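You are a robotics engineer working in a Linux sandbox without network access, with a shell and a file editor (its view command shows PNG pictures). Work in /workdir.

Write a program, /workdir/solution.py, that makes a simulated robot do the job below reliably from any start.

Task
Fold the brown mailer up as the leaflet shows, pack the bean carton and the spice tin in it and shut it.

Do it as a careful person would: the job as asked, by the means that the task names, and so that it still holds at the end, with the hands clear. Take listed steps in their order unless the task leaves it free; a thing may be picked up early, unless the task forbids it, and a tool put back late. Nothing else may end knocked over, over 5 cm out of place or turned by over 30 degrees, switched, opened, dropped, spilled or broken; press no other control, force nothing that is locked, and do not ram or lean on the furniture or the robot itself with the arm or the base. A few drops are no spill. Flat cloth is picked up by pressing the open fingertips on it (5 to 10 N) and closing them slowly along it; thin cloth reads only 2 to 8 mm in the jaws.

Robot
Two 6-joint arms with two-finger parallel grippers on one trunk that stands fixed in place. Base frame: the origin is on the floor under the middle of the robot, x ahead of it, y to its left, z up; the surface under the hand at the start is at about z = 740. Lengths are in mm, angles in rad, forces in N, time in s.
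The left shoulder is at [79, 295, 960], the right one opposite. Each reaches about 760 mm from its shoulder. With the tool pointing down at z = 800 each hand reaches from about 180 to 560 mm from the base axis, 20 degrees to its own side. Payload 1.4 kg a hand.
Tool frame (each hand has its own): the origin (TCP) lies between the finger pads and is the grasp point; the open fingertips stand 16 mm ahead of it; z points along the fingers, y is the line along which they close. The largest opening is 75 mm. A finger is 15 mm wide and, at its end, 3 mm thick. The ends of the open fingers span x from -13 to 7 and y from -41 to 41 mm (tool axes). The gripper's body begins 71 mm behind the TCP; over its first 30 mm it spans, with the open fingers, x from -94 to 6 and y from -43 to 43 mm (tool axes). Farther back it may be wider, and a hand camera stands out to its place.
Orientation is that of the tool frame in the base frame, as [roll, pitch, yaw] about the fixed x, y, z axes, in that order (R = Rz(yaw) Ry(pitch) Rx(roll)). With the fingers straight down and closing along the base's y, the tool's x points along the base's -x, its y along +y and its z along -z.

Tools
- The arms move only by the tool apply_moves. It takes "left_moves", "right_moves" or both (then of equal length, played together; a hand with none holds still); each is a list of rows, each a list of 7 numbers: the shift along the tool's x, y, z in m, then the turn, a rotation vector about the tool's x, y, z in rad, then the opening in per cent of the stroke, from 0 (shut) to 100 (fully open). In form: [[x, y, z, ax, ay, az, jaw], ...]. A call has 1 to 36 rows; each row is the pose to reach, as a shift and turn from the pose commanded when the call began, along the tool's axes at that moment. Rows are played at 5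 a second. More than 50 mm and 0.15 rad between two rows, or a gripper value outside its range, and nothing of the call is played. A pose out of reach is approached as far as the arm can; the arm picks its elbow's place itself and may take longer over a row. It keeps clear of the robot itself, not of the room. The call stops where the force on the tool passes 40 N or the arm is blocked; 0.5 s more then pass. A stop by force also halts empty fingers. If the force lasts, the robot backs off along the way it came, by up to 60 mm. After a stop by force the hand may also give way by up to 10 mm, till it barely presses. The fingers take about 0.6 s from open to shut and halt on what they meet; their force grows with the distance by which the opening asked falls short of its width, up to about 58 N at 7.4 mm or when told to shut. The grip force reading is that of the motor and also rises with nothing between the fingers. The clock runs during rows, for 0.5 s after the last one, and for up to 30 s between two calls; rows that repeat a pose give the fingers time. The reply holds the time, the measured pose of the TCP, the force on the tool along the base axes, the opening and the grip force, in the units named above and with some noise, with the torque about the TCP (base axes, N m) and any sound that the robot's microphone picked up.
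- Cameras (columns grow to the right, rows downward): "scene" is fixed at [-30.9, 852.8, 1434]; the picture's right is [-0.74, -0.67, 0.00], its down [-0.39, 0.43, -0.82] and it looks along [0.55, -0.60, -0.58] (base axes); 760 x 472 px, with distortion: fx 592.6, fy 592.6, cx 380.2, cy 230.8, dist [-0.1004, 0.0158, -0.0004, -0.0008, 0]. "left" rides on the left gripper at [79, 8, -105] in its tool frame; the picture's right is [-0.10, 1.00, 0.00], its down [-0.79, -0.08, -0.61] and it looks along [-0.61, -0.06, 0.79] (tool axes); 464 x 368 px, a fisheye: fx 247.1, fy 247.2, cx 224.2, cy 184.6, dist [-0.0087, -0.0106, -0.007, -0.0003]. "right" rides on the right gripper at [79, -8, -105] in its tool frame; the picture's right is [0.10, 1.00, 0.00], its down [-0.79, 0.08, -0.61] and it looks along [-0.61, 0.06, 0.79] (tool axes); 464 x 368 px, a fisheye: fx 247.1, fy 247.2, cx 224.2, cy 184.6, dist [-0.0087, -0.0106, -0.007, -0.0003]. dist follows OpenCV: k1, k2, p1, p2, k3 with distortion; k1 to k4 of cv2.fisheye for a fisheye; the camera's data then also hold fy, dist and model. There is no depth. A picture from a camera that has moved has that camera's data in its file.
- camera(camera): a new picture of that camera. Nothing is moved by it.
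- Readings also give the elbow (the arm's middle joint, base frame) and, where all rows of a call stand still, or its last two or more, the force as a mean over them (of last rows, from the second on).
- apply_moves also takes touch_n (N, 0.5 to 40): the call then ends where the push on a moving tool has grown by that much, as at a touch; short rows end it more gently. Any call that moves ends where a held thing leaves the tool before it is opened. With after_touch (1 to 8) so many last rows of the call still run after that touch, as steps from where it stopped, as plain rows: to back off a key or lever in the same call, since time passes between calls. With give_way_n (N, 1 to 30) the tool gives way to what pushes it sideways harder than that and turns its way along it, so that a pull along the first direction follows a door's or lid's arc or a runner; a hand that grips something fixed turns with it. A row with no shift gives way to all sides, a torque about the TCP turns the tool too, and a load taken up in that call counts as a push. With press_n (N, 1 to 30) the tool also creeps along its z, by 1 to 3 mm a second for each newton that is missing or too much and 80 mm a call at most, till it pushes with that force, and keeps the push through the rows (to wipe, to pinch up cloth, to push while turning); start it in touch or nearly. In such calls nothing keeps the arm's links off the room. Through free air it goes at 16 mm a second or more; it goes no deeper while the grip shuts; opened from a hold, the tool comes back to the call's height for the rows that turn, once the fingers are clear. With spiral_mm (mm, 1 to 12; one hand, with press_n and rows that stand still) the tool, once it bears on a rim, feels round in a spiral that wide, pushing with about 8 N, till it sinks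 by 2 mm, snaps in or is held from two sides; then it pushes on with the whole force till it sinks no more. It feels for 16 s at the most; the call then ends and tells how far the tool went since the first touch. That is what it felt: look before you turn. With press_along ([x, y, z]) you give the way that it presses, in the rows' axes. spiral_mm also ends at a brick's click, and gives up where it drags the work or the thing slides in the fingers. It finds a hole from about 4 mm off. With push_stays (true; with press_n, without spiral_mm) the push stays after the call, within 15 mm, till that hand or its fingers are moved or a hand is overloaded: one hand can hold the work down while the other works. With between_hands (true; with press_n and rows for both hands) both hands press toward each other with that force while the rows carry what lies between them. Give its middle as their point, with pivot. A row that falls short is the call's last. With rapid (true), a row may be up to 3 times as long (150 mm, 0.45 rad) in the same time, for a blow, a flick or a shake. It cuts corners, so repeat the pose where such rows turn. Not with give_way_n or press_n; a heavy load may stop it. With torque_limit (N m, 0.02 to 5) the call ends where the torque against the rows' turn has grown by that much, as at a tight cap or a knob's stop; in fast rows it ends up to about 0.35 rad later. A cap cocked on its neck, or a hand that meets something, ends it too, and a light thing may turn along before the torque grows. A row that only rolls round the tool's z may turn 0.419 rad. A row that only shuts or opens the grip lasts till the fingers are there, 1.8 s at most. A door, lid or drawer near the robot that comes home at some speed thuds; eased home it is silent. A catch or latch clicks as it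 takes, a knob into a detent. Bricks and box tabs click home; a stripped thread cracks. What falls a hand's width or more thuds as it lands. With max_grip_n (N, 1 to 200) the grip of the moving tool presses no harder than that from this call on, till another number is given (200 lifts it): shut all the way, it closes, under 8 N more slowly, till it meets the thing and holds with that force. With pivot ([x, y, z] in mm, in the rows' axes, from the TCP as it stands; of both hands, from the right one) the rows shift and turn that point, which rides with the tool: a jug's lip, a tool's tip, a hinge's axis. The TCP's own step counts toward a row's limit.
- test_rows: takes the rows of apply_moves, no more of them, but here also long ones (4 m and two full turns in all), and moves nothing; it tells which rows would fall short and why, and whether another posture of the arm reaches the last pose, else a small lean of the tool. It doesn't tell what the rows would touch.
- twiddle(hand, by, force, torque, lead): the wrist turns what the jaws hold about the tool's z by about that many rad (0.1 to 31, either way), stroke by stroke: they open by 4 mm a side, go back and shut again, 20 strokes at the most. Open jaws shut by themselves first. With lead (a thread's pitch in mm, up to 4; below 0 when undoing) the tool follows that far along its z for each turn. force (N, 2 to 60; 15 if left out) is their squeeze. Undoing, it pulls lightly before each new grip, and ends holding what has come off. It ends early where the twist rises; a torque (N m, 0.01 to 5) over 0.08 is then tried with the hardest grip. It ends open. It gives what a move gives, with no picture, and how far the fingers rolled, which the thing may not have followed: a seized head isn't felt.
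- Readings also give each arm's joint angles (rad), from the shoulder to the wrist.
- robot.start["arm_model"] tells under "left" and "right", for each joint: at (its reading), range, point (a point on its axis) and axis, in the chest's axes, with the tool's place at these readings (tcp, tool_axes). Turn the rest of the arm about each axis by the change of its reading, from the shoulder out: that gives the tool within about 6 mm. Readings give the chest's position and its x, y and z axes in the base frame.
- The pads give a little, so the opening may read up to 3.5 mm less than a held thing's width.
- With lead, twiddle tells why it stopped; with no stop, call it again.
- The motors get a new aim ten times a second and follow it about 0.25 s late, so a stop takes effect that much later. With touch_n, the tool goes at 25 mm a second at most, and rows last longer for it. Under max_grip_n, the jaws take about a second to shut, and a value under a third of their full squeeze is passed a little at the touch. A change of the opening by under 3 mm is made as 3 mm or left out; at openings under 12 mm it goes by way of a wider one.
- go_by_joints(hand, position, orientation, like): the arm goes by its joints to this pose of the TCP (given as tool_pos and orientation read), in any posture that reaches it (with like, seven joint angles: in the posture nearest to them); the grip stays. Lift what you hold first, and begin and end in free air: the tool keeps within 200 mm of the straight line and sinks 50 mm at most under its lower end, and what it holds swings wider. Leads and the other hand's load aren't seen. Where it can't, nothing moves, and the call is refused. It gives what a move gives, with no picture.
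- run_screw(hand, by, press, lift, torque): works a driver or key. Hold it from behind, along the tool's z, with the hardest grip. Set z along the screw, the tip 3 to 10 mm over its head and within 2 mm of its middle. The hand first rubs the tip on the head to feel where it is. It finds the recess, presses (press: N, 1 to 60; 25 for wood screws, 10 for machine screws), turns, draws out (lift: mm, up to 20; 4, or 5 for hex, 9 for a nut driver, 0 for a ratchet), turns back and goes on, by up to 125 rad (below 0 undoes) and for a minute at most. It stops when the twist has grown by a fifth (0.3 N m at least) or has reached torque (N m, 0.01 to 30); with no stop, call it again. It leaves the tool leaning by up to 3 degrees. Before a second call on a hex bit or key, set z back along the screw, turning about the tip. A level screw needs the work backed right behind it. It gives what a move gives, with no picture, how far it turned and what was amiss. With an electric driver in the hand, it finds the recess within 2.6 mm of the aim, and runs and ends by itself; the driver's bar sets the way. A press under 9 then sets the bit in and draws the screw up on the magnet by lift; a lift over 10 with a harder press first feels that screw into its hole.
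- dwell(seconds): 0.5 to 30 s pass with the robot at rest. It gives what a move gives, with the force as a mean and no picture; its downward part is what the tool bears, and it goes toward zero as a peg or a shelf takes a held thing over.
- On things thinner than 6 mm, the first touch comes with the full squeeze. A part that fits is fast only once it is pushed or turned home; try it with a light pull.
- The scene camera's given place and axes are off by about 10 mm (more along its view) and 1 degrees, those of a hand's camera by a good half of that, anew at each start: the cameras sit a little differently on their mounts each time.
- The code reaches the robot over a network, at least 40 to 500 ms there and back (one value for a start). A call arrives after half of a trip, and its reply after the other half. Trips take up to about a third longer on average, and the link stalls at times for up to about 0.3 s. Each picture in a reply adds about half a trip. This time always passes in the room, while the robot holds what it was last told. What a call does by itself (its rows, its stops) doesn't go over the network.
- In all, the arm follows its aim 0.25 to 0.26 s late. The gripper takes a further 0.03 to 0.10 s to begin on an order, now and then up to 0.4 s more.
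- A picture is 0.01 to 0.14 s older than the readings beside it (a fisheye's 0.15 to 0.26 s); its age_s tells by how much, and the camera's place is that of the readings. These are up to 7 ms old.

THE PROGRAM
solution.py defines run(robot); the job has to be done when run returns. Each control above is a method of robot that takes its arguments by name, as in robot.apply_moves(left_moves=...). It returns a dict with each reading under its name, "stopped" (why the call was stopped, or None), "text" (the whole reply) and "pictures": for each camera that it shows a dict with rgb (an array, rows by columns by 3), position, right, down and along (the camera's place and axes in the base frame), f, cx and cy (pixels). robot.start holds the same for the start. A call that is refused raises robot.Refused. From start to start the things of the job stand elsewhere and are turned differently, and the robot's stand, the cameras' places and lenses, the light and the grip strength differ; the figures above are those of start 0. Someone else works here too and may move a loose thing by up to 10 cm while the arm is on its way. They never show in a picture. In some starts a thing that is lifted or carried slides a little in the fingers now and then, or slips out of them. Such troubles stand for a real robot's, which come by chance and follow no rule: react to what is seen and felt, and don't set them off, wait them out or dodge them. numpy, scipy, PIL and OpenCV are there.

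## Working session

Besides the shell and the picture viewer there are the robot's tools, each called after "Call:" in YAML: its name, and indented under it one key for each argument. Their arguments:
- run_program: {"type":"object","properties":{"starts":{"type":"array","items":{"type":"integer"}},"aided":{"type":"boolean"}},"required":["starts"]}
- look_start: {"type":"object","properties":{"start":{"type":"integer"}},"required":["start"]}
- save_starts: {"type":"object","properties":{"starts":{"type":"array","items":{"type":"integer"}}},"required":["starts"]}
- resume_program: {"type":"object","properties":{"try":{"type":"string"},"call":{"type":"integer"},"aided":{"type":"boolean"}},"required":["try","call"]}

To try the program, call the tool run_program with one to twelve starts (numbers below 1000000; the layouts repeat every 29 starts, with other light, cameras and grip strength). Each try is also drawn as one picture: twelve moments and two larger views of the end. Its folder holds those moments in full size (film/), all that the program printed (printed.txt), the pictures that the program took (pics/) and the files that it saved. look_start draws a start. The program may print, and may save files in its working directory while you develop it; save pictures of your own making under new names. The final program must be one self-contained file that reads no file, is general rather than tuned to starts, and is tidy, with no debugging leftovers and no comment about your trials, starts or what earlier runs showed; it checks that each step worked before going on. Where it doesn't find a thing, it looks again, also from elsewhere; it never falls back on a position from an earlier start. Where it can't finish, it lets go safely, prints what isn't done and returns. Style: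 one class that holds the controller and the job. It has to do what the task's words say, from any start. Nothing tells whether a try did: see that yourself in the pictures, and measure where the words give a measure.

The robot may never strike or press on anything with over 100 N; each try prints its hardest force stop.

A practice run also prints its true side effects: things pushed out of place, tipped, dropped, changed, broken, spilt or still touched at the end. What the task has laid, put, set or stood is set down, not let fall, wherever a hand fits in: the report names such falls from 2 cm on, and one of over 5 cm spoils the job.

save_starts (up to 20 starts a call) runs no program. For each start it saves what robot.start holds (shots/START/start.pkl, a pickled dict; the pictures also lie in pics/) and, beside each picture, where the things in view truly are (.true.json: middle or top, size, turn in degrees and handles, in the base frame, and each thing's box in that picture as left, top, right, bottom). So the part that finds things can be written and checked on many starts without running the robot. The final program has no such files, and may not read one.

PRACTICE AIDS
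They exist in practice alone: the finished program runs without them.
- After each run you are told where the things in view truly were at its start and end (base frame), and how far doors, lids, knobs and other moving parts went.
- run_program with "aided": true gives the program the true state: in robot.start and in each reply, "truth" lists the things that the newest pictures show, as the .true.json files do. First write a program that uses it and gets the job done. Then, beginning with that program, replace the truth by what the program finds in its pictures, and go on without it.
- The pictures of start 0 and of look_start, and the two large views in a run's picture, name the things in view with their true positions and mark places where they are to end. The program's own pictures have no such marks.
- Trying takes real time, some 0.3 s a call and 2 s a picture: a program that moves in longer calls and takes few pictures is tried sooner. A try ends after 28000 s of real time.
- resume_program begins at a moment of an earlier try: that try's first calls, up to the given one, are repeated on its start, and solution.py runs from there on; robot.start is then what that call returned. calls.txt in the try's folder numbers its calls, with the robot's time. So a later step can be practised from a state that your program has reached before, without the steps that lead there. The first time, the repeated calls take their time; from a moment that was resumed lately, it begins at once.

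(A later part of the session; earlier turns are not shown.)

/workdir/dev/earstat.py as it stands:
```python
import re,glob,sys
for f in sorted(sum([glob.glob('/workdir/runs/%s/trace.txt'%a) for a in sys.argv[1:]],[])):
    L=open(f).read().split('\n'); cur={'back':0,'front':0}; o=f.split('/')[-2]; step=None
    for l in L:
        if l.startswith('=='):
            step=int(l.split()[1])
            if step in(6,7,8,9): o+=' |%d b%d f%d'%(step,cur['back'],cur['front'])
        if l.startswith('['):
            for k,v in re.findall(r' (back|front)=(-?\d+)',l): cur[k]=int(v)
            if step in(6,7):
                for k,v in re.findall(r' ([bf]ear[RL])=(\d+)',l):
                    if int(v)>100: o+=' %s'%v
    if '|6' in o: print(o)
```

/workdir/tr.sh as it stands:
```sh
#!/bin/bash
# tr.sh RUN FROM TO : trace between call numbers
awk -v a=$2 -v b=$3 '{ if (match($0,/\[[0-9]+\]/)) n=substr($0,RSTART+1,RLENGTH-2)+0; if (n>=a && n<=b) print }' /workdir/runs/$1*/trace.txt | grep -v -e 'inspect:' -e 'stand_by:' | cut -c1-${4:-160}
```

```bash
cd /workdir && ./tr.sh 173_start191 265 385 170; ./tr.sh 173_start190 327 390 170 | grep -v view_mailer;  python3 dev/earstat.py '173*'
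```

```text
[265] track | 
   seen off (-3 -0 0.5)
== 1 lift the lid [265]
[266] pin:1095 l(1 37 47.9) F(3 -2 0) | 
   land left 0.1 [-4.  4.  8.]
[271] pin:1096 l(3 37 0.3) F(1 -2 16) | 407 -38 741 -179 
[272] pin:1096 l(4 36 -0.6) F(1 -4 19) | 
[273] pry:1370 r(-0 321 22.6) F(0 -0 2) | 
   land right -7.9 [-2.  2. 12.]
[278] pry:1374 r(2 322 2.0) F(-2 1 -2) | 
[279] pry:1374 r(5 317 1.2) F(-2 1 -1) | 
[280] pry:1374 r(5 315 1.5) F(-2 4 -1) | 
[281] pry:1374 r(5 315 1.3) F(-3 3 -0) | 
[282] pry:1376 r(6 313 -0.8) F(2 7 9) | 
[283] pry:1385 r(-2 236 145.1) F(3 1 0) | 407 -39 741 -179 
[284] pry:1386 r(1 320 159.0) F(-3 -1 0) | 
[285] unpin:1105 l(2 40 27.8) F(-2 -0 -2) | 407 -39 742 -179 
[287] view_mailer:1222 l(83 -28 270.6) F(1 0 -2) g74.6/0 | 
[288] view_mailer:1223 l(83 -28 271.3) F(-0 0 -1) g74.6/0 | 
[291] view_mailer:1222 l(71 -60 287.7) F(-3 2 1) g74.6/0 | 
[292] view_mailer:1223 l(71 -61 288.4) F(-3 3 2) g74.6/0 | 
[296] view_mailer:1222 r(73 118 250.3) F(-0 -0 -0) g74.9/0 | 
[297] view_mailer:1223 r(73 118 250.3) F(0 0 -0) g74.9/0 | 
[300] view_mailer:1222 r(70 212 283.7) F(-2 0 2) g74.9/0 | 
[301] view_mailer:1223 r(71 212 283.6) F(1 -1 -2) g74.9/0 | 
[303] track | 
   seen off (-3 -1 0.3) lid 1/0
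== 1 lift the lid [303]
[304] pin:1095 l(2 33 48.8) F(2 -1 1) | 
   land left -0.2 [-2.  4.  8.]
[310] pin:1096 l(4 34 -0.7) F(-0 -1 17) | 407 -40 741 -179 
[311] pin:1096 l(5 35 -0.5) F(0 -2 15) | 
[312] pry:1370 r(1 322 25.6) F(1 0 1) | 
   land right -7.7 [-3.  1. 12.]
[318] pry:1374 r(3 321 2.0) F(0 -0 -1) | 
[319] pry:1374 r(3 316 1.8) F(-2 1 -1) | 
[320] pry:1374 r(4 315 1.5) F(-1 3 -0) | 
[321] pry:1374 r(4 315 1.9) F(2 2 -2) | 
[322] pry:1376 r(5 313 -0.6) F(-1 7 11) | 
[323] pry:1385 r(-2 236 145.1) F(3 1 0) | 407 -41 741 -179 
[324] pry:1386 r(2 321 159.6) F(-3 -0 0) | 
[325] unpin:1105 l(3 38 28.2) F(-1 0 -2) | 
[327] view_mailer:1222 l(84 -26 270.3) F(-3 2 2) g74.6/0 | 
[328] view_mailer:1223 l(84 -26 270.6) F(-3 3 1) g74.6/0 | 
[331] view_mailer:1222 l(73 -60 286.2) F(-2 3 3) g74.6/0 | 
[332] view_mailer:1223 l(73 -60 286.1) F(-2 3 2) g74.6/0 | 
[336] view_mailer:1222 r(75 119 249.7) F(-1 0 1) g74.6/0 | 
[337] view_mailer:1223 r(75 119 249.7) F(-0 0 1) g74.6/0 | 
[340] view_mailer:1222 r(69 213 282.3) F(-2 0 1) g74.6/0 | 
[341] view_mailer:1223 r(69 213 282.4) F(-2 -0 1) g74.6/0 | 
[343] track | 
   seen off (-2 0 0.3) lid 2/1
== 1 lift the lid [343]
[344] pin:1095 l(1 35 46.6) F(3 -3 1) | 
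   land left -0.4 [-0.  2.  6.]
[350] pin:1096 l(3 34 -0.5) F(0 -1 17) | 408 -41 741 -179 
[351] pin:1096 l(4 34 -0.7) F(-0 -2 16) | 
[352] pry:1370 r(1 323 22.7) F(-0 -0 1) | 
   land right -7.7 [-1.  1. 13.]
[358] pry:1374 r(3 322 2.4) F(0 -0 -1) | 
[359] pry:1374 r(4 317 1.4) F(-2 1 -1) | 
[360] pry:1374 r(4 316 1.3) F(-1 3 -0) | 408 -42 741 -179 
[361] pry:1374 r(4 315 1.4) F(-2 4 -2) | 408 -41 741 -179 
[362] pry:1376 r(5 314 -0.3) F(1 8 9) | 408 -42 741 -179 
[363] pry:1385 r(4 248 149.6) F(3 4 0) | 408 -41 741 -179 back=10 lid=38 tuck=6
[364] pry:1386 r(3 321 159.3) F(-3 -0 0) | 408 -42 741 -179 back=-0 lid=10 tuck=1
[365] unpin:1105 l(3 37 26.9) F(-0 0 -1) | 408 -42 742 -179 
[367] view_mailer:1222 l(87 -28 272.3) F(0 -2 -3) g74.9/0 | 
[368] view_mailer:1223 l(87 -28 272.8) F(1 -2 -2) g74.9/0 | 
[371] view_mailer:1222 l(73 -61 286.5) F(-3 3 1) g74.9/0 | 
[372] view_mailer:1223 l(72 -61 286.6) F(-2 2 1) g74.9/0 | 
[376] view_mailer:1222 r(74 119 250.3) F(3 1 -2) g74.9/0 | 
[377] view_mailer:1223 r(74 119 250.8) F(2 1 -2) g74.9/0 | 
[380] view_mailer:1222 r(69 211 283.5) F(-1 0 -2) g74.9/0 | 
[381] view_mailer:1223 r(69 211 283.5) F(-1 -0 -1) g74.9/0 | 
[383] track | 
   seen off (-2 -0 0.2) lid 11/10
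== 2 start the long walls [383]
[384] pin:1095 l(2 -76 46.9) F(3 -2 1) | 
   land left 1.2 [-2.  4. 10.]
[327] track | 
   seen off (3 1 -0.2) back 84/82 front 86/88
== 6 fold the right ears in [327]
[328] pin:1095 l(-40 -10 48.1) F(-1 -2 1) | 
   land left 6.6 [-3.  2.  9.]
[334] pin:1096 l(-42 -10 0.6) F(1 -2 18) | 
[335] pin:1096 l(-42 -11 -0.1) F(1 -2 20) | 
[336] fold_ear:1487 r(193 111 43.9) F(1 -1 2) | 
[337] fold_ear:1488 r(131 113 21.5) F(3 -1 1) | bearR=-17
[338] fold_ear:1489 r(58 46 13.6) F(1 -3 1) | back=76 bearR=167
[339] fold_ear:1490 r(204 12 71.0) F(-0 0 -2) | bearR=86
[340] fold_ear:1487 r(193 -118 45.8) F(0 2 -3) | 
[341] fold_ear:1488 r(128 -120 20.9) F(4 -1 4) | 
[342] fold_ear:1489 r(62 -42 17.9) F(1 1 -2) | 456 17 741 -76 fearR=13 front=98
[343] fold_ear:1490 r(204 -8 70.3) F(0 -0 -1) | 457 17 741 -75 fearR=1 front=88
[344] unpin:1105 l(-41 -6 23.2) F(1 0 -2) | 455 14 741 -75 
[362] track | 
   seen off (1 1 0.7) fearR -2/1 back 78/76 bearR 85/85 front 89/88
== 5 turn the mailer [362]
[364] carry:1463 r(25 -62 111.8) F(-1 0 1) g35.5/0 | 
[365] carry:1464 r(26 -64 41.9) F(0 0 3) g35.5/0 | 
[366] carry:1465 r(26 -62 40.8) F(0 -1 1) g2.6/27 | 456 14 741 -74 
[367] carry:1472 r(18 -89 43.5) F(-1 3 -1) g2.6/27 | 436 -2 742 -89 tilt 1 
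[368] carry:1474 r(27 -63 40.0) F(1 0 2) g35.5/0 | 437 -2 742 -89 
[369] carry:1475 r(26 -61 111.4) F(-1 0 -2) g35.5/0 | 
[387] track | 
   seen off (2 1 -0.1) back 78/76 front 88/88
== 6 fold the right ears in [387]
[388] pin:1095 l(-39 -9 49.6) F(0 -0 1) | 
   land left 6.5 [-4.  2. 11.]
173_start190 |6 b82 f88 167 |6 b76 f88 149 |7 b76 f84 164 148 |8 b75 f84 |9 b86 f87
173_start191 |6 b78 f87 160 159 |7 b74 f79 158 151 |8 b74 f83 |9 b82 f86
173_start192 |6 b80 f87 158 150 |7 b75 f83 158 150 |8 b75 f81 |9 b85 f87
173_start193 |6 b81 f87 164 148 |7 b75 f83 162 150 |8 b75 f81 |9 b84 f88
173_start194 |6 b82 f88 166 159 |7 b75 f81 164 154 |8 b75 f83 |9 b85 f88
173_start195 |6 b82 f86 171 147 |7 b74 f82 163 146 |8 b74 f82 |9 b85 f88
173_start196 |6 b83 f89 163 148 |7 b76 f85 166 154 |8 b76 f83 |9 b86 f87
173_start197 |6 b81 f87 164 148 |7 b72 f84 160 151 |8 b72 f83 |9 b83 f87
173_start207 |6 b81 f88 162 159 |7 b74 f80 164 155 |7 b74 f82 145 |7 b74 f82 146 |7 b74 f82 146 |7 b74 f82 147
173_start208 |6 b81 f88 164 149 |7 b75 f83 166 153 |8 b75 f83 |9 b85 f88
173_start211 |6 b81 f88 164 149 |7 b73 f84 168 151 |8 b73 f82 |9 b83 f88
173_start218 |6 b82 f88 168 158 |7 b76 f79 165 152 |8 b76 f81 |9 b84 f89
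```

```bash
cd /workdir && for d in runs/15[037]_* runs/173_* runs/14[0-9]_*; do [ -f $d/trace.txt ] && grep -q "^== 0" $d/trace.txt && echo "$(basename $d) $(grep '^== ' $d/trace.txt | awk '{print $2}' | tr '\n' ' ' | sed 's/^\(0 \)*//; s/1 2 3 4 5 6 7 8 9 10 11/./; s/13 14 15 16 17 18/:/')"; done; cat src/30_motion.py
```

```text
150_start121 1 2 3 4 5 6 7 8 9 9 10 11 12 13 : 18 
150_start123 . 12 : 
150_start124 . 11 12 : 18 
150_start126 . 12 : 18 
150_start127 . 12 : 
150_start130 . 11 12 : 18 
153_start127 . : 
153_start133 1 . : 
153_start134 1 2 3 4 5 6 6 7 8 9 10 11 : 
153_start142 1 . 12 : 
153_start143 1 . : 
157_start144 . : 
157_start145 . 12 : 
157_start146 . : 
157_start147 . : 
157_start148 1 2 3 4 5 6 7 8 6 9 10 11 13 14 14 14 14 14 
157_start149 . 12 : 
157_start150 . 12 : 
157_start151 . 12 : 
157_start152 . 12 : 
157_start153 . 12 : 
157_start154 1 2 3 4 5 6 7 7 8 9 10 11 12 : 
157_start155 . 12 : 
173_start190 1 2 3 4 5 6 5 6 7 8 9 10 11 11 12 : 
173_start191 1 1 . 12 : 
173_start192 . 12 : 
173_start193 1 2 3 4 5 6 7 8 9 10 10 11 13 14 14 15 16 17 18 
173_start194 . 12 : 
173_start195 . 12 : 
173_start196 . 12 : 
173_start197 . 12 : 
173_start207 1 2 3 4 5 6 7 7 7 7 7 
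173_start208 . 12 : 
173_start211 . 12 : 
173_start218 . 12 : 
class Packer:
    """The controller and the job."""

    def __init__(self, robot):
        self.robot = robot
        self.reply = robot.start
        self.arms = {hand: self.new_arm(hand) for hand in HANDS}
        self.box = BENCH
        self.folds = dict.fromkeys(HINGES, 0.0)
        self.places = {}
        self.table = self.top = self.area = self.edge = None
        self.room = np.full(PLAN.shape[:2], 99.0)
        self.tabs, self.packed = Counter(), set()
        self.pinned, self.tries = None, Counter()
        self.assign('right')

    # ---- Arms

    def new_arm(self, hand):
        model, chest = self.reply['arm_model'][hand], vec(*self.reply['chest position'])
        read, picture = self.read_pose(hand), self.reply['pictures'][hand]
        arm = SimpleNamespace(
            zero=np.array(model['at'])[JOINTS], limits=np.array(model['range'])[JOINTS],
            points=np.array(model['point'])[JOINTS] + chest,
            axes=np.array([unit(model['axis'][joint]) for joint in JOINTS]),
            tool=pose(orthonormal(np.transpose(model['tool_axes'])), model['tcp'] + chest),
            mount=inv(read) @ camera_pose(picture), grey=np.zeros(3),
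            lens=vec(picture['f'], picture['cx'], picture['cy'], *picture['dist']),
            bias=np.zeros(6), offset=np.zeros(3), shift=np.zeros(3), drift=np.zeros(6), told=read)
        arm.q = arm.pull = self.read_joints(hand)
        arm.way = Way(read[:3, :3], apply(read, TIP), np.zeros(3), STROKE)
        return arm

    def read_pose(self, hand):
        axes = Rotation.from_euler('xyz', self.reply[hand + '_orientation']).as_matrix()
        return pose(axes, self.reply[hand + '_tool_pos'])

    def read_joints(self, hand):
        return np.array(self.reply[hand + '_joint angles'])[JOINTS]

    def read_force(self, hand):
        return np.array(self.reply.get(hand + '_mean force', self.reply[hand + '_wrist_force']))

    def read_gap(self, hand):
        return self.reply[hand + '_finger_gap']

    def tool_pose(self, hand):
        """Where the tool truly is, as far as is known."""
        arm = self.arms[hand]
        return pose(origin=arm.shift) @ forward(arm, self.read_joints(hand) + arm.bias)

    def call(self, control, **arguments):
        self.reply = getattr(self.robot, control)(**arguments)
        self.tabs[self.mirror[0]] += self.reply['text'].count('click')
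        return self.reply

    def picture(self, camera):
        return self.robot.camera(camera=camera)['pictures'][camera]

    def reaches(self, hand, way, margin=.2):
        """Whether the hand gets to the way well within its joints' ranges and off the trunk."""
        arm = self.arms[hand]
        if ((WRIST[:, :3] - TIP) @ way.axes[0] + way.tip[0] - WRIST[:, 3]).min() < TRUNK:
            return False
        way = shifted(way, 12 * unit(way.tip - arm.points[1]))
        q = inverse(arm, way)
        return (q is not None and np.abs(arm.limits.T - q).min() > margin
                and norm(way_at(arm, q).axes - way.axes) < .01)

    def command(self, arm, way):
        """The pose to ask of the soft joints so that the tips get to the way with its force."""
        q = inverse(arm, way, arm.q)
        if q is None:
            raise Snag('a pose is out of reach')
        wrench = np.r_[way.force, np.cross(way.axes @ TIP, way.force)]
        pull = q + jacobian(*chain(arm, q)).T @ wrench / 1000 / STIFFNESS
        arm.drift = np.clip(arm.drift + (pull - arm.pull) / (.4 * FRICTION), -1, 1)
        arm.q, arm.pull, arm.way = q, pull, way
        return forward(arm, pull - arm.bias + SAG + FRICTION * arm.drift)

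    def settle(self, hand):
        """Take the place where the hand has got to as its aim."""
        arm = self.arms[hand]
        arm.q = arm.pull = self.read_joints(hand) + arm.bias
        arm.way = shifted(way_at(arm, arm.q), -arm.shift)._replace(gap=arm.way.gap)

    def legs(self, ways):
        """Per leg of the ways, each moving hand's aim; a pin answers the working hand's push."""
        last = {hand: self.arms[hand].way for hand in HANDS}
        for index in range(max(map(len, ways.values()))):
            leg = {}
            for hand, path in ways.items():
                way = path[min(index, len(path) - 1)]
                leg[hand] = way._replace(tip=way.tip - self.arms[hand].shift,
                                         gap=last[hand].gap if way.gap is None else way.gap)
            if self.pinned and self.helper not in ways:
                answer = leg[self.worker].force * [-.6, -.6, 0] - self.pinned * UP
                leg[self.helper] = last[self.helper]._replace(force=answer)
            last.update(leg)
            yield leg

    def play(self, ways, step=30, hold=0, **options):
        """Move the hands through their ways together, by at most step a row."""
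        rows = []
        for leg in self.legs(ways):
            starts = {hand: self.arms[hand].way for hand in leg}
            count = max(max(norm(b.tip - a.tip) / step, norm(unspin(a.axes.T @ b.axes)) / .13,
                            norm(b.force - a.force) / 5, .5)
                        for a, b in zip(starts.values(), leg.values()))
            for share in np.linspace(0, 1, int(np.ceil(count - .01)) + 1)[1:]:
                row = {}
                for hand in leg:
                    way = blend(starts[hand], leg[hand], share)
                    row[hand] = self.command(self.arms[hand], way), way.gap
                rows += self.bridge(rows[-1] if rows else None, row)
        rows += rows[-1:] * hold
        for _ in range(12):
            rows = self.bridge(None, rows[0]) + rows[1:]
            rows = rows[self.send(rows[:36], options):]
            if not rows:
                return
        raise Snag('a pose is out of reach')

    def bridge(self, before, row):
        """The row, after as many rows as the controller needs between it and the one before."""
        starts = {hand: before[hand][0] if before else self.arms[hand].told for hand in row}
        steps = {hand: untwist(inv(starts[hand]) @ row[hand][0]) for hand in row}
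        count = 1 + int(max(max(norm(s[:3]) / 48, norm(s[3:]) / .145) for s in steps.values()))
        return [{hand: (starts[hand] @ twist(steps[hand] * index / count), row[hand][1])
                 for hand in row} for index in range(1, count + 1)]

    def send(self, rows, options):
        """Play rows of poses and gaps; gives how many were played."""
        poses = {hand: [self.arms[hand].told] + [row[hand][0] for row in rows] for hand in rows[0]}
        reply = self.call('apply_moves', **options, **{
            hand + '_moves': [[*untwist(inv(poses[hand][0]) @ row[hand][0]) / np.repeat([1000, 1], 3),
                               np.clip(100 * row[hand][1] / STROKE, 0, 100)] for row in rows]
            for hand in poses})
        if reply['stopped']:
            for hand in HANDS:
                self.arms[hand].told = self.read_pose(hand)
            slipped = re.search(r'row (\d+).*held thing left', reply['text'])
            if not slipped:
                raise Snag(reply['stopped'])
            return max(1, int(slipped[1]))
        count, lacks = len(rows), dict.fromkeys(poses, 0)
        for hand, row, mm, rad in re.findall(SHORTFALL, reply['text']):
            count, lacks[hand] = int(row), float(mm) + 200 * float(rad)
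        for hand in poses:
            before, step = poses[hand][count - 1], untwist(inv(poses[hand][count - 1]) @ poses[hand][count])
            share = 1 - lacks[hand] / (norm(step[:3]) + 200 * norm(step[3:]) + 1e-6)
            self.arms[hand].told = before @ twist(max(0, share) * step)
        if count == len(rows) and max(lacks.values()) > 20:
            raise Snag('a pose is out of reach')
        return count

    def surfaces(self):
        """Points all over the mailer and the items, as they are known to stand."""
        points = [apply(self.box, placed(FACES, list(panel_frames(self.folds).values())))]
        return np.concatenate(points + [apply(place, block(item).points)
                                        for item, place in self.places.items() if place is not None])

    def clearance(self, hand, load):
        """A function that tells how near the arm comes to anything at given joint angles."""
        arm, other = self.arms[hand], self.arms[HANDS[hand == 'left']]
        others, sizes = balls(other, other.q, other.way.gap)
        things = KDTree(self.surfaces())

        def at(q):
            middles, radii = balls(arm, q, arm.way.gap)
            radii[-1] += load
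            gaps = np.minimum(things.query(middles)[0], (cdist(middles, others) - sizes).min(1))
            x, _, z = middles[6:].T
            near = [z - TABLE, np.hypot(np.maximum(x - 157, 0), np.maximum(z - 1000, 0)),
                    lookup(self.room, cells(middles[6:]), 99) + np.maximum(z - TABLE - 300, 30)]
            gaps[6:] = np.min([gaps[6:], *near], 0)
            return (gaps - radii).min()

        return at

    def find_path(self, hand, way, load):
        """Joint angles that lead to the way, the shortest of the paths that keep best clear."""
        arm, clearance = self.arms[hand], self.clearance(hand, load)
        nodes = [arm.q, inverse(arm, shifted(way, -arm.shift))]
        if nodes[1] is None:
            raise Snag('a pose is out of reach')
        tried = {}
        while True:
            lengths = cdist(nodes * LEVERS, nodes * LEVERS) + 1
            for edge, cost in tried.items():
                lengths[edge] = lengths[edge[::-1]] = lengths[edge] + cost
            before = shortest_path(lengths, indices=1, return_predecessors=True)[1]
            edges = [(0, before[0])]
            while edges[-1][1] != 1:
                edges.append((edges[-1][1], before[edges[-1][1]]))
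            fresh = [edge for edge in edges if edge not in tried]
            for a, b in fresh:
                steps = np.linspace(nodes[a], nodes[b], 2 + int(lengths[a, b] / 20))
                cramps = [max(0, 22 - clearance(q)) ** 2 for q in steps]
                tried[a, b] = tried[b, a] = np.mean(cramps) * lengths[a, b] / 8
            if len(nodes) == 2 and tried[0, 1] > 30:
                nodes += self.detours(arm, nodes)
            elif not fresh:
                return np.concatenate([
                    np.linspace(nodes[a], nodes[b], 2 + int(norm((nodes[a] - nodes[b]) * LEVERS) / 32))[1:]
                    for a, b in edges])

    def detours(self, arm, ends):
        """Joint angles with the hand drawn back, up or to its own side from both ends of a move."""
        nodes, side = [], vec(0, np.sign(arm.points[0, 1]), 0)
        for q in (*ends, np.mean(ends, 0)):
            way = way_at(arm, q)
            nodes += [inverse(arm, shifted(way, up * UP - back * way.axes[:, 2] + out * side), q)
                      for back, up, out in DETOURS]
            nodes += [np.clip(q - rise * vec(0, .3, .3, -.3, 0, 0), *(arm.limits + (.15, -.15)).T)
                      for rise in (1, 2)]
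        return [q for q in nodes if q is not None]

    def jump(self, hand, way, load=0):
        """Go to a way through free air, with a load that reaches this far round the fingertips."""
        arm = self.arms[hand]
        gap = arm.way.gap if way.gap is None else min(way.gap, arm.way.gap)
        path = [way_at(arm, q)._replace(gap=gap) for q in self.find_path(hand, way, load)]
        self.play({hand: path + [way]}, step=45)

    def withdraw(self):
        """Ease off, let go and draw the hands back along their fingers, the working one first."""
        for hand in (self.worker, self.helper):
            self.settle(hand)
            arm, gap = self.arms[hand], self.read_gap(hand)
            way = shifted(arm.way, arm.shift)._replace(gap=min(STROKE, gap + 26) if gap > 1.5 else 0)
            with suppress(Snag):
                self.play({hand: [way]}, hold=2, max_grip_n=200)
                for distance in (50, 80, 110)[:1 if way.tip[2] > TABLE + 90 else 3]:
                    self.play({hand: [shifted(way, distance * (.3 * UP - way.axes[:, 2]))]}, step=20)
            self.pinned = None
        for hand in HANDS:
            self.settle(hand)

    # ---- Moves in the mailer's frame

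    def assign(self, worker, side=1):
        """Name the working hand; with side -1 all ways are mirrored to the mailer's left."""
        self.worker, self.helper = worker, HANDS[worker == 'left']
        self.mirror = vec(side, 1, 1)

    def way(self, axes, tip, force=(0, 0, 0), gap=None):
        frame = self.box[:3, :3] * self.mirror
        return Way(frame @ axes * self.mirror[[1, 0, 2]], apply(self.box, tip * self.mirror),
                   frame @ force, gap)

    def work(self, *ways, **options):
        self.play({self.worker: ways}, **options)

    def help(self, *ways, **options):
        self.play({self.helper: ways}, **options)

    def let_go(self, gap):
        """Open the working hand where it is."""
        arm = self.arms[self.worker]
        self.work(shifted(arm.way, arm.shift)._replace(gap=gap), hold=2, max_grip_n=200)

    def tip(self, hand):
        return apply(inv(self.box) @ self.tool_pose(hand), TIP) * self.mirror

    def land(self, hand, way):
        """Lower the fingertips onto the surface on which the way lies, and learn their height."""
        self.play({hand: [way._replace(tip=way.tip + 7 * UP)]})
        for depth in range(-3, 16, 2):
            self.play({hand: [way._replace(tip=way.tip - depth * UP)]}, step=3, hold=1)
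            height = apply(self.tool_pose(hand), TIP)[2] - way.tip[2]
            push = self.read_force(hand)[2]
            if push > 9 or (push > 4.5 and height + depth > 2.5):
                self.arms[hand].shift = self.arms[hand].shift - (height + .07 * push) * UP
                return
        self.arms[hand].shift = np.zeros(3)
        raise Snag('the fingers have met no surface')

    def bear_down(self, hand, way, push):
        """Press the fingertips on a surface; gives the force to ask for that push."""
        arm = self.arms[hand]
        self.land(hand, way)
        self.settle(hand)
        anchor = arm.way._replace(tip=arm.way.tip + arm.shift)
        self.play({hand: [anchor._replace(force=-.6 * push * UP)]}, hold=1)
        asked = push * np.clip(.6 * push / max(self.read_force(hand)[2], 1), .5, 1.5)
        self.play({hand: [anchor._replace(force=-asked * UP)]}, hold=1)
        return asked

    def pin(self, axes, x, y, push=20):
        """Hold the mailer's floor down with the helping hand while the other one works."""
        self.jump(self.helper, self.way(axes, (x, y, 50), gap=0))
        self.pinned = self.bear_down(self.helper, self.way(axes, (x, y, 3)), push)

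    def let_up(self, hand, height=25):
        arm = self.arms[hand]
        eased = arm.way._replace(tip=arm.way.tip + arm.shift, force=np.zeros(3))
        self.play({hand: [eased, eased._replace(tip=eased.tip + height * UP)]})

    def unpin(self, height=25):
        self.pinned = None
        self.let_up(self.helper, height)
```

```bash
cd /workdir && cat tmp/fresh.py && cp tmp/fresh.py solution.py
```

```text
import sys; sys.path.insert(0,'/workdir/dev')
from harness import *
def job(s):
    s.survey(); s.do()
def run(robot): guard(Dev(robot), job)
```

Call:
run_program:
  starts: [207,198,199,200,201,202,203,204,205,206,209,210]
  aided: true

```text
start 207: the program ran to its end; ended at 1682 s after 930 calls; force stops 0; side effects: none; picture: runs/174_start207/film.png
truly, at the start (base frame, mm): brown mailer middle [310.0, -58.0, 741.0], turned -135.0 degrees; bean carton middle [241.0, 250.0, 751.0], turned -81.0 degrees; brown mailer inside top [312.0, -61.0, 743.0], turned -135.0 degrees; spice tin middle [321.0, -505.0, 749.0], turned 67.0 degrees; brown mailer front wall middle [242.0, 10.0, 741.0], turned to 0.0 degrees (shut 90.0, open 0.0); brown mailer right back ear middle [285.0, -215.0, 741.0], turned to 0.0 degrees (shut 90.0, open 0.0); brown mailer left front ear middle [334.0, 99.0, 741.0], turned to -0.0 degrees (shut 90.0, open 0.0); brown mailer right lid wing middle [360.0, -276.0, 741.0], turned to 0.0 degrees (shut 90.0, open 0.0); brown mailer left outer wall middle [407.0, 39.0, 741.0], turned to 0.0 degrees (shut 90.0, open 0.0); brown mailer right front ear middle [153.0, -81.0, 741.0], turned to -0.0 degrees (shut 90.0, open 0.0); brown mailer right outer wall middle [212.0, -155.0, 741.0], turned to 0.0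 degrees (shut 90.0, open 0.0); brown mailer back wall middle [377.0, -126.0, 741.0], turned to -0.0 degrees (shut 90.0, open 0.0); brown mailer left wall top middle [434.0, 65.0, 741.0], turned to 0.0 degrees (shut 90.0, open 0.0); brown mailer lid middle [443.0, -192.0, 741.0], turned to -0.0 degrees (shut 90.0, open 0.0); brown mailer right wall top middle [185.0, -181.0, 741.0], turned to 0.0 degrees (shut 90.0, open 0.0); brown mailer right inner wall middle [159.0, -207.0, 741.0], turned to 0.0 degrees (shut 90.0, open 0.0)
truly, at the end (base frame, mm): brown mailer right wall top middle [433.0, -107.0, 809.0], turned to 90.6 degrees (shut 90.0, open 0.0); brown mailer right lid wing middle [433.0, -99.0, 782.0], turned to 89.1 degrees (shut 90.0, open 0.0); brown mailer left wall top middle [413.0, 93.0, 810.0], turned to 89.5 degrees (shut 90.0, open 0.0); brown mailer right outer wall middle [434.0, -110.0, 776.0], turned to 89.6 degrees (shut 90.0, open 0.0); brown mailer right inner wall middle [433.0, -103.0, 776.0], turned to 88.7 degrees (shut 90.0, open 0.0); brown mailer lid middle [423.0, -7.0, 807.0], turned to 91.1 degrees (shut 90.0, open 0.0); brown mailer left outer wall middle [412.0, 96.0, 776.0], turned to 89.6 degrees (shut 90.0, open 0.0); leaflet middle [602.0, 270.0, 873.0], turned -74.0 degrees; brown mailer front wall middle [361.0, -13.0, 775.0], turned to 89.2 degrees (shut 90.0, open 0.0); brown mailer left inner wall middle [413.0, 89.0, 776.0], turned to 89.9 degrees (shut 90.0, open 0.0); brown mailer left lid wing middle [414.0, 85.0, 782.0], turned to 89.1 degrees (shut 90.0, open 0.0)
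truly, parts that move: brown mailer front wall turns from 90 (shut) to 0 (open) degrees: 0 at the start, 0 to 155.4 on the way, 89.2 at the end; brown mailer right back ear turns from 90 (shut) to 0 (open) degrees: 0 at the start, -15.3 to 159.6 on the way, 89.5 at the end; brown mailer left front ear turns from 90 (shut) to 0 (open) degrees: -0 at the start, -58.9 to 150.2 on the way, 89.5 at the end; brown mailer right lid wing turns from 90 (shut) to 0 (open) degrees: 0 at the start, 0 to 162.5 on the way, 89.1 at the end; brown mailer left outer wall turns from 90 (shut) to 0 (open) degrees: 0 at the start, 0 to 90.4 on the way, 89.6 at the end; brown mailer right front ear turns from 90 (shut) to 0 (open) degrees: -0 at the start, -58.9 to 148.9 on the way, 89.5 at the end; brown mailer right outer wall turns from 90 (shut) to 0 (open) degrees: 0 at the start, 0 to 90.4 on the way, 89.6 at the end; brown mailer back wall turns from 90 (shut) to 0 (open) degrees: -0 at the start, -0 to 143.9 on the way, 91.1 at the end
[930] end | 423 -7 741 -84 front=89 bearR=90 fearL=90 wingR=89 outerL=90 fearR=90 outerR=90 back=91 topL=90 lid=91 topR=91 innerR=89 tuck=88 innerL=90 wingL=89 bearL=90
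0:57 0:117 1:171 2:209 3:255 4:297 5:335 6:360 7:395 8:429 9:483 10:544 11:582 12:642 13:667 14:712 15:761 16:787 17:856 18:881

start 198: the program ran to its end; ended at 1873 s after 992 calls; force stops 0; side effects: none; picture: runs/174_start198/film.png
truly, at the start (base frame, mm): brown mailer middle [532.0, 112.0, 741.0], turned 139.0 degrees; bean carton middle [433.0, 423.0, 751.0], turned -39.0 degrees; brown mailer inside top [529.0, 109.0, 743.0], turned 139.0 degrees; spice tin middle [399.0, -410.0, 749.0], turned -153.0 degrees; brown mailer right back ear middle [374.0, 123.0, 741.0], turned to 0.0 degrees (shut 90.0, open 0.0); brown mailer right lid wing middle [319.0, 44.0, 741.0], turned to 0.0 degrees (shut 90.0, open 0.0); brown mailer right inner wall middle [371.0, 249.0, 741.0], turned to 0.0 degrees (shut 90.0, open 0.0); brown mailer right wall top middle [399.0, 225.0, 741.0], turned to 0.0 degrees (shut 90.0, open 0.0); brown mailer right outer wall middle [427.0, 201.0, 741.0], turned to 0.0 degrees (shut 90.0, open 0.0); brown mailer back wall middle [470.0, 39.0, 741.0], turned to -0.0 degrees (shut 90.0, open 0.0); brown mailer lid middle [409.0, -32.0, 741.0], turned to -0.0 degrees (shut 90.0, open 0.0); brown mailer right front ear middle [496.0, 266.0, 741.0], turned to -0.0 degrees (shut 90.0, open 0.0); brown mailer tuck flap middle [350.0, -101.0, 741.0], turned to -0.0 degrees (shut 90.0, open 0.0); brown mailer front wall middle [594.0, 184.0, 741.0], turned to 0.0 degrees (shut 90.0, open 0.0); brown mailer left lid wing middle [498.0, -109.0, 741.0], turned to 0.0 degrees (shut 90.0, open 0.0); brown mailer left back ear middle [568.0, -43.0, 741.0], turned to 0.0 degrees (shut 90.0, open 0.0)
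truly, at the end (base frame, mm): brown mailer middle [439.0, -10.0, 741.0], turned -83.0 degrees; bean carton middle [448.0, 26.0, 754.0], turned -85.0 degrees; brown mailer inside top [443.0, -10.0, 743.0], turned -83.0 degrees; spice tin middle [445.0, -65.0, 752.0], turned -173.0 degrees; brown mailer tuck flap middle [467.0, -7.0, 937.0], turned to 72.6 degrees (shut 90.0, open 0.0); brown mailer right lid wing middle [484.0, -100.0, 869.0], turned to 84.8 degrees (shut 90.0, open 0.0); brown mailer right wall top middle [451.0, -110.0, 809.0], turned to 92.6 degrees (shut 90.0, open 0.0); brown mailer lid middle [498.0, -3.0, 869.0], turned to 1.9 degrees (shut 90.0, open 0.0); brown mailer left lid wing middle [462.0, 87.0, 869.0], turned to 85.5 degrees (shut 90.0, open 0.0); brown mailer right outer wall middle [451.0, -113.0, 776.0], turned to 89.6 degrees (shut 90.0, open 0.0); brown mailer left wall top middle [428.0, 89.0, 810.0], turned to 87.7 degrees (shut 90.0, open 0.0); brown mailer right inner wall middle [450.0, -106.0, 776.0], turned to 86.8 degrees (shut 90.0, open 0.0); brown mailer left outer wall middle [427.0, 93.0, 776.0], turned to 89.6 degrees (shut 90.0, open 0.0); brown mailer front wall middle [378.0, -17.0, 775.0], turned to 89.5 degrees (shut 90.0, open 0.0); brown mailer left inner wall middle [428.0, 86.0, 776.0], turned to 91.7 degrees (shut 90.0, open 0.0); brown mailer back wall middle [500.0, -3.0, 776.0], turned to 90.0 degrees (shut 90.0, open 0.0)
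truly, parts that move: brown mailer right back ear turns from 90 (shut) to 0 (open) degrees: 0 at the start, -22.7 to 165 on the way, 89.6 at the end; brown mailer right lid wing turns from 90 (shut) to 0 (open) degrees: 0 at the start, 0 to 160.8 on the way, 84.8 at the end; brown mailer right inner wall turns from 90 (shut) to 0 (open) degrees: 0 at the start, -0.1 to 99.5 on the way, 86.8 at the end; brown mailer right wall top turns from 90 (shut) to 0 (open) degrees: 0 at the start, 0 to 98.9 on the way, 92.6 at the end; brown mailer right outer wall turns from 90 (shut) to 0 (open) degrees: 0 at the start, 0 to 90.4 on the way, 89.6 at the end; brown mailer back wall turns from 90 (shut) to 0 (open) degrees: -0 at the start, -0 to 146.9 on the way, 90 at the end; brown mailer lid turns from 90 (shut) to 0 (open) degrees: -0 at the start, -28.2 to 42.3 on the way, 1.9 at the end; brown mailer right front ear turns from 90 (shut) to 0 (open) degrees: -0 at the start, -39.9 to 146.5 on the way, 89.5 at the end
Trouble: a pose is out of reach
Trouble: a pose is out of reach
Trouble: a pose is out of reach
Trouble: a pose is out of reach
Trouble: a pose is out of reach
SNAG again and again: shut the lid
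[]
[992] end | 439 -10 741 -83 bearR=90 wingR=85 innerR=87 topR=93 outerR=90 back=90 lid=2 fearR=90 tuck=73 front=90 wingL=86 bearL=90 outerL=90 topL=88 fearL=90 innerL=92
0:57 1:138 1:179 2:219 3:265 4:307 5:343 6:368 7:403 8:438 9:492 10:558 11:595 13:655 14:702 15:762 16:788 17:857 18:882 18:904 18:926 18:948 18:970

start 199: the program ran to its end; ended at 1722 s after 995 calls; force stops 0; side effects: none; picture: runs/174_start199/film.png
truly, at the start (base frame, mm): brown mailer middle [356.0, 80.0, 741.0], turned -140.0 degrees; bean carton middle [345.0, 402.0, 751.0], turned 31.0 degrees; brown mailer inside top [358.0, 77.0, 743.0], turned -140.0 degrees; spice tin middle [414.0, -348.0, 749.0], turned -31.0 degrees; brown mailer right wall top middle [221.0, -32.0, 741.0], turned to 0.0 degrees (shut 90.0, open 0.0); brown mailer right back ear middle [318.0, -74.0, 741.0], turned to 0.0 degrees (shut 90.0, open 0.0); brown mailer right inner wall middle [193.0, -55.0, 741.0], turned to 0.0 degrees (shut 90.0, open 0.0); brown mailer right outer wall middle [250.0, -8.0, 741.0], turned to 0.0 degrees (shut 90.0, open 0.0); brown mailer right lid wing middle [387.0, -141.0, 741.0], turned to 0.0 degrees (shut 90.0, open 0.0); brown mailer right front ear middle [198.0, 71.0, 741.0], turned to -0.0 degrees (shut 90.0, open 0.0); brown mailer back wall middle [417.0, 7.0, 741.0], turned to -0.0 degrees (shut 90.0, open 0.0); brown mailer lid middle [477.0, -65.0, 741.0], turned to -0.0 degrees (shut 90.0, open 0.0); brown mailer front wall middle [295.0, 154.0, 741.0], turned to 0.0 degrees (shut 90.0, open 0.0); brown mailer tuck flap middle [535.0, -135.0, 741.0], turned to -0.0 degrees (shut 90.0, open 0.0); brown mailer left front ear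 middle [393.0, 234.0, 741.0], turned to -0.0 degrees (shut 90.0, open 0.0); brown mailer left back ear middle [514.0, 90.0, 741.0], turned to 0.0 degrees (shut 90.0, open 0.0)
truly, at the end (base frame, mm): brown mailer right wall top middle [441.0, -113.0, 810.0], turned to 89.7 degrees (shut 90.0, open 0.0); brown mailer right lid wing middle [441.0, -105.0, 782.0], turned to 89.3 degrees (shut 90.0, open 0.0); brown mailer right outer wall middle [441.0, -117.0, 776.0], turned to 89.6 degrees (shut 90.0, open 0.0); brown mailer right inner wall middle [441.0, -109.0, 776.0], turned to 89.6 degrees (shut 90.0, open 0.0); brown mailer lid middle [433.0, -13.0, 807.0], turned to 91.1 degrees (shut 90.0, open 0.0); brown mailer left wall top middle [424.0, 86.0, 810.0], turned to 88.3 degrees (shut 90.0, open 0.0); brown mailer front wall middle [371.0, -19.0, 775.0], turned to 89.3 degrees (shut 90.0, open 0.0); brown mailer left outer wall middle [424.0, 90.0, 776.0], turned to 89.6 degrees (shut 90.0, open 0.0); brown mailer left inner wall middle [424.0, 83.0, 776.0], turned to 91.1 degrees (shut 90.0, open 0.0); brown mailer left lid wing middle [425.0, 79.0, 782.0], turned to 89.1 degrees (shut 90.0, open 0.0); leaflet middle [698.0, 374.0, 873.0], turned -86.0 degrees
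truly, parts that move: brown mailer right wall top turns from 90 (shut) to 0 (open) degrees: 0 at the start, 0 to 99.8 on the way, 89.7 at the end; brown mailer right back ear turns from 90 (shut) to 0 (open) degrees: 0 at the start, -19.5 to 161.6 on the way, 89.6 at the end; brown mailer right inner wall turns from 90 (shut) to 0 (open) degrees: 0 at the start, -1.6 to 98.9 on the way, 89.6 at the end; brown mailer right outer wall turns from 90 (shut) to 0 (open) degrees: 0 at the start, 0 to 90.4 on the way, 89.6 at the end; brown mailer right lid wing turns from 90 (shut) to 0 (open) degrees: 0 at the start, -0.1 to 163.8 on the way, 89.3 at the end; brown mailer right front ear turns from 90 (shut) to 0 (open) degrees: -0 at the start, -65.2 to 145.8 on the way, 89.5 at the end; brown mailer back wall turns from 90 (shut) to 0 (open) degrees: -0 at the start, -0 to 145.6 on the way, 91.1 at the end; brown mailer lid turns from 90 (shut) to 0 (open) degrees: -0 at the start, -28.4 to 91.1 on the way, 91.1 at the end
[995] end | 433 -13 741 -85 topR=90 bearR=90 innerR=90 outerR=90 wingR=89 fearR=90 back=91 lid=91 front=89 tuck=88 fearL=90 bearL=90 outerL=90 topL=88 innerL=91 wingL=89
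0:57 1:138 2:178 3:223 4:266 5:303 6:328 7:363 8:399 9:453 10:513 10:553 11:592 12:649 13:674 14:724 15:772 16:798 16:868 17:921 18:946

start 200: the program ran to its end; ended at 1728 s after 964 calls; force stops 1, the hardest at 40 N; side effects: none; picture: runs/174_start200/film.png
truly, at the start (base frame, mm): brown mailer middle [472.0, -80.0, 741.0], turned 155.0 degrees; bean carton middle [317.0, 304.0, 751.0], turned 119.0 degrees; brown mailer inside top [470.0, -84.0, 743.0], turned 155.0 degrees; spice tin middle [491.0, -475.0, 749.0], turned 124.0 degrees; brown mailer right inner wall middle [279.0, 8.0, 741.0], turned to 0.0 degrees (shut 90.0, open 0.0); brown mailer right wall top middle [313.0, -8.0, 741.0], turned to 0.0 degrees (shut 90.0, open 0.0); brown mailer right outer wall middle [347.0, -23.0, 741.0], turned to 0.0 degrees (shut 90.0, open 0.0); brown mailer right front ear middle [395.0, 59.0, 741.0], turned to -0.0 degrees (shut 90.0, open 0.0); brown mailer right lid wing middle [286.0, -204.0, 741.0], turned to 0.0 degrees (shut 90.0, open 0.0); brown mailer right back ear middle [317.0, -113.0, 741.0], turned to 0.0 degrees (shut 90.0, open 0.0); brown mailer lid middle [393.0, -252.0, 741.0], turned to -0.0 degrees (shut 90.0, open 0.0); brown mailer back wall middle [432.0, -167.0, 741.0], turned to -0.0 degrees (shut 90.0, open 0.0); brown mailer tuck flap middle [356.0, -335.0, 741.0], turned to -0.0 degrees (shut 90.0, open 0.0); brown mailer front wall middle [511.0, 7.0, 741.0], turned to 0.0 degrees (shut 90.0, open 0.0); brown mailer left lid wing middle [500.0, -302.0, 741.0], turned to 0.0 degrees (shut 90.0, open 0.0); brown mailer left back ear middle [549.0, -219.0, 741.0], turned to 0.0 degrees (shut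 90.0, open 0.0)
truly, at the end (base frame, mm): brown mailer right wall top middle [437.0, -100.0, 810.0], turned to 88.8 degrees (shut 90.0, open 0.0); brown mailer right lid wing middle [437.0, -92.0, 782.0], turned to 89.1 degrees (shut 90.0, open 0.0); brown mailer right outer wall middle [437.0, -103.0, 776.0], turned to 89.6 degrees (shut 90.0, open 0.0); brown mailer right inner wall middle [437.0, -96.0, 776.0], turned to 90.6 degrees (shut 90.0, open 0.0); brown mailer lid middle [430.0, 0.0, 807.0], turned to 91.1 degrees (shut 90.0, open 0.0); brown mailer left wall top middle [423.0, 100.0, 810.0], turned to 88.2 degrees (shut 90.0, open 0.0); brown mailer front wall middle [368.0, -4.0, 775.0], turned to 89.2 degrees (shut 90.0, open 0.0); brown mailer left outer wall middle [423.0, 104.0, 776.0], turned to 89.6 degrees (shut 90.0, open 0.0); brown mailer left inner wall middle [423.0, 96.0, 776.0], turned to 91.2 degrees (shut 90.0, open 0.0); brown mailer left lid wing middle [424.0, 92.0, 782.0], turned to 89.1 degrees (shut 90.0, open 0.0)
truly, parts that move: brown mailer right inner wall turns from 90 (shut) to 0 (open) degrees: 0 at the start, -1.1 to 109.7 on the way, 90.6 at the end; brown mailer right wall top turns from 90 (shut) to 0 (open) degrees: 0 at the start, 0 to 99.5 on the way, 88.8 at the end; brown mailer right outer wall turns from 90 (shut) to 0 (open) degrees: 0 at the start, 0 to 90.4 on the way, 89.6 at the end; brown mailer right front ear turns from 90 (shut) to 0 (open) degrees: -0 at the start, -53.2 to 148.4 on the way, 89.5 at the end; brown mailer right lid wing turns from 90 (shut) to 0 (open) degrees: 0 at the start, -0.1 to 163.4 on the way, 89.1 at the end; brown mailer right back ear turns from 90 (shut) to 0 (open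) degrees: 0 at the start, -30.8 to 162.9 on the way, 89.6 at the end; brown mailer lid turns from 90 (shut) to 0 (open) degrees: -0 at the start, -34.3 to 91.1 on the way, 91.1 at the end; brown mailer back wall turns from 90 (shut) to 0 (open) degrees: -0 at the start, -0 to 149.7 on the way, 91.1 at the end
Trouble: stopped in row 3 (left hand): the force on the tool passed its limit at 40 N (the readings are from after the stop); the commanded pose is now the measured one
[964] end | 430 0 741 -86 innerR=91 topR=89 outerR=90 fearR=90 wingR=89 bearR=90 lid=91 back=91 tuck=88 front=89 wingL=89 bearL=90 outerL=90 fearL=90 topL=88 innerL=91
0:57 0:136 1:194 2:234 3:280 4:322 5:359 6:384 7:419 8:453 9:507 10:567 11:606 11:653 13:700 14:748 15:795 16:821 17:890 18:915

start 201: the program ran to its end; ended at 1806 s after 1019 calls; force stops 0; side effects: none; picture: runs/174_start201/film.png
truly, at the start (base frame, mm): brown mailer middle [463.0, -164.0, 741.0], turned -89.0 degrees; bean carton middle [398.0, 180.0, 751.0], turned -100.0 degrees; brown mailer inside top [467.0, -164.0, 743.0], turned -89.0 degrees; spice tin middle [522.0, -487.0, 749.0], turned -94.0 degrees; brown mailer left front ear middle [367.0, -37.0, 741.0], turned to -0.0 degrees (shut 90.0, open 0.0); brown mailer front wall middle [367.0, -165.0, 741.0], turned to 0.0 degrees (shut 90.0, open 0.0); brown mailer left outer wall middle [461.0, -26.0, 741.0], turned to 0.0 degrees (shut 90.0, open 0.0); brown mailer left wall top middle [461.0, 11.0, 741.0], turned to 0.0 degrees (shut 90.0, open 0.0); brown mailer left inner wall middle [460.0, 48.0, 741.0], turned to 0.0 degrees (shut 90.0, open 0.0); brown mailer left back ear middle [555.0, -35.0, 741.0], turned to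 0.0 degrees (shut 90.0, open 0.0); brown mailer right front ear middle [370.0, -292.0, 741.0], turned to -0.0 degrees (shut 90.0, open 0.0); brown mailer right inner wall middle [465.0, -375.0, 741.0], turned to 0.0 degrees (shut 90.0, open 0.0); brown mailer back wall middle [558.0, -163.0, 741.0], turned to -0.0 degrees (shut 90.0, open 0.0); brown mailer right wall top middle [465.0, -339.0, 741.0], turned to 0.0 degrees (shut 90.0, open 0.0); brown mailer right outer wall middle [464.0, -301.0, 741.0], turned to 0.0 degrees (shut 90.0, open 0.0); brown mailer left lid wing middle [651.0, -44.0, 741.0], turned to 0.0 degrees (shut 90.0, open 0.0)
truly, at the end (base frame, mm): brown mailer right wall top middle [454.0, -101.0, 809.0], turned to 92.6 degrees (shut 90.0, open 0.0); brown mailer right lid wing middle [453.0, -93.0, 782.0], turned to 89.1 degrees (shut 90.0, open 0.0); brown mailer right outer wall middle [454.0, -104.0, 776.0], turned to 89.6 degrees (shut 90.0, open 0.0); brown mailer right inner wall middle [453.0, -97.0, 776.0], turned to 86.8 degrees (shut 90.0, open 0.0); brown mailer lid middle [443.0, -1.0, 807.0], turned to 91.1 degrees (shut 90.0, open 0.0); brown mailer front wall middle [381.0, -8.0, 775.0], turned to 89.2 degrees (shut 90.0, open 0.0); brown mailer tuck flap middle [384.0, -7.0, 774.0], turned to 88.5 degrees (shut 90.0, open 0.0); brown mailer left wall top middle [432.0, 99.0, 810.0], turned to 86.6 degrees (shut 90.0, open 0.0); brown mailer left outer wall middle [432.0, 102.0, 776.0], turned to 89.6 degrees (shut 90.0, open 0.0); brown mailer left inner wall middle [432.0, 95.0, 776.0], turned to 92.8 degrees (shut 90.0, open 0.0); brown mailer left lid wing middle [434.0, 91.0, 782.0], turned to 89.2 degrees (shut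 90.0, open 0.0)
truly, parts that move: brown mailer left front ear turns from 90 (shut) to 0 (open) degrees: -0 at the start, -58.8 to 148.9 on the way, 89.5 at the end; brown mailer front wall turns from 90 (shut) to 0 (open) degrees: 0 at the start, 0 to 155.4 on the way, 89.2 at the end; brown mailer left outer wall turns from 90 (shut) to 0 (open) degrees: 0 at the start, 0 to 90.5 on the way, 89.6 at the end; brown mailer left wall top turns from 90 (shut) to 0 (open) degrees: 0 at the start, -0.2 to 88.7 on the way, 86.6 at the end; brown mailer left inner wall turns from 90 (shut) to 0 (open) degrees: 0 at the start, -1.3 to 119.3 on the way, 92.8 at the end; brown mailer left back ear turns from 90 (shut) to 0 (open) degrees: 0 at the start, -21.2 to 156 on the way, 89.6 at the end; brown mailer right front ear turns from 90 (shut) to 0 (open) degrees: -0 at the start, -58.8 to 153.3 on the way, 89.5 at the end; brown mailer right inner wall turns from 90 (shut) to 0 (open) degrees: 0 at the start, 0 to 108.2 on the way, 86.8 at the end
[1019] end | 443 -1 741 -84 fearL=90 front=89 outerL=90 topL=87 innerL=93 bearL=90 fearR=90 innerR=87 back=91 topR=93 outerR=90 wingL=89 bearR=90 wingR=89 lid=91 tuck=88
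0:57 0:118 0:155 0:191 1:226 1:266 2:307 3:350 4:393 5:431 6:456 7:491 8:526 9:579 10:658 11:697 13:754 14:802 15:850 16:876 17:945 18:970

start 202: the program ran to its end; ended at 1653 s after 918 calls; force stops 0; side effects: none; picture: runs/174_start202/film.png
truly, at the start (base frame, mm): brown mailer middle [435.0, -87.0, 741.0], turned -105.0 degrees; bean carton middle [489.0, 320.0, 751.0], turned -53.0 degrees; brown mailer inside top [439.0, -88.0, 743.0], turned -105.0 degrees; spice tin middle [554.0, -488.0, 749.0], turned 128.0 degrees; brown mailer right front ear middle [310.0, -184.0, 741.0], turned to -0.0 degrees (shut 90.0, open 0.0); brown mailer right outer wall middle [398.0, -219.0, 741.0], turned to 0.0 degrees (shut 90.0, open 0.0); brown mailer right wall top middle [388.0, -255.0, 741.0], turned to 0.0 degrees (shut 90.0, open 0.0); brown mailer right inner wall middle [378.0, -291.0, 741.0], turned to 0.0 degrees (shut 90.0, open 0.0); brown mailer front wall middle [343.0, -61.0, 741.0], turned to 0.0 degrees (shut 90.0, open 0.0); brown mailer right back ear middle [491.0, -235.0, 741.0], turned to 0.0 degrees (shut 90.0, open 0.0); brown mailer back wall middle [527.0, -112.0, 741.0], turned to -0.0 degrees (shut 90.0, open 0.0); brown mailer right lid wing middle [587.0, -250.0, 741.0], turned to 0.0 degrees (shut 90.0, open 0.0); brown mailer left front ear middle [378.0, 61.0, 741.0], turned to -0.0 degrees (shut 90.0, open 0.0); brown mailer left outer wall middle [471.0, 46.0, 741.0], turned to 0.0 degrees (shut 90.0, open 0.0); brown mailer lid middle [617.0, -137.0, 741.0], turned to -0.0 degrees (shut 90.0, open 0.0); brown mailer left back ear middle [559.0, 11.0, 741.0], turned to 0.0 degrees (shut 90.0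, open 0.0)
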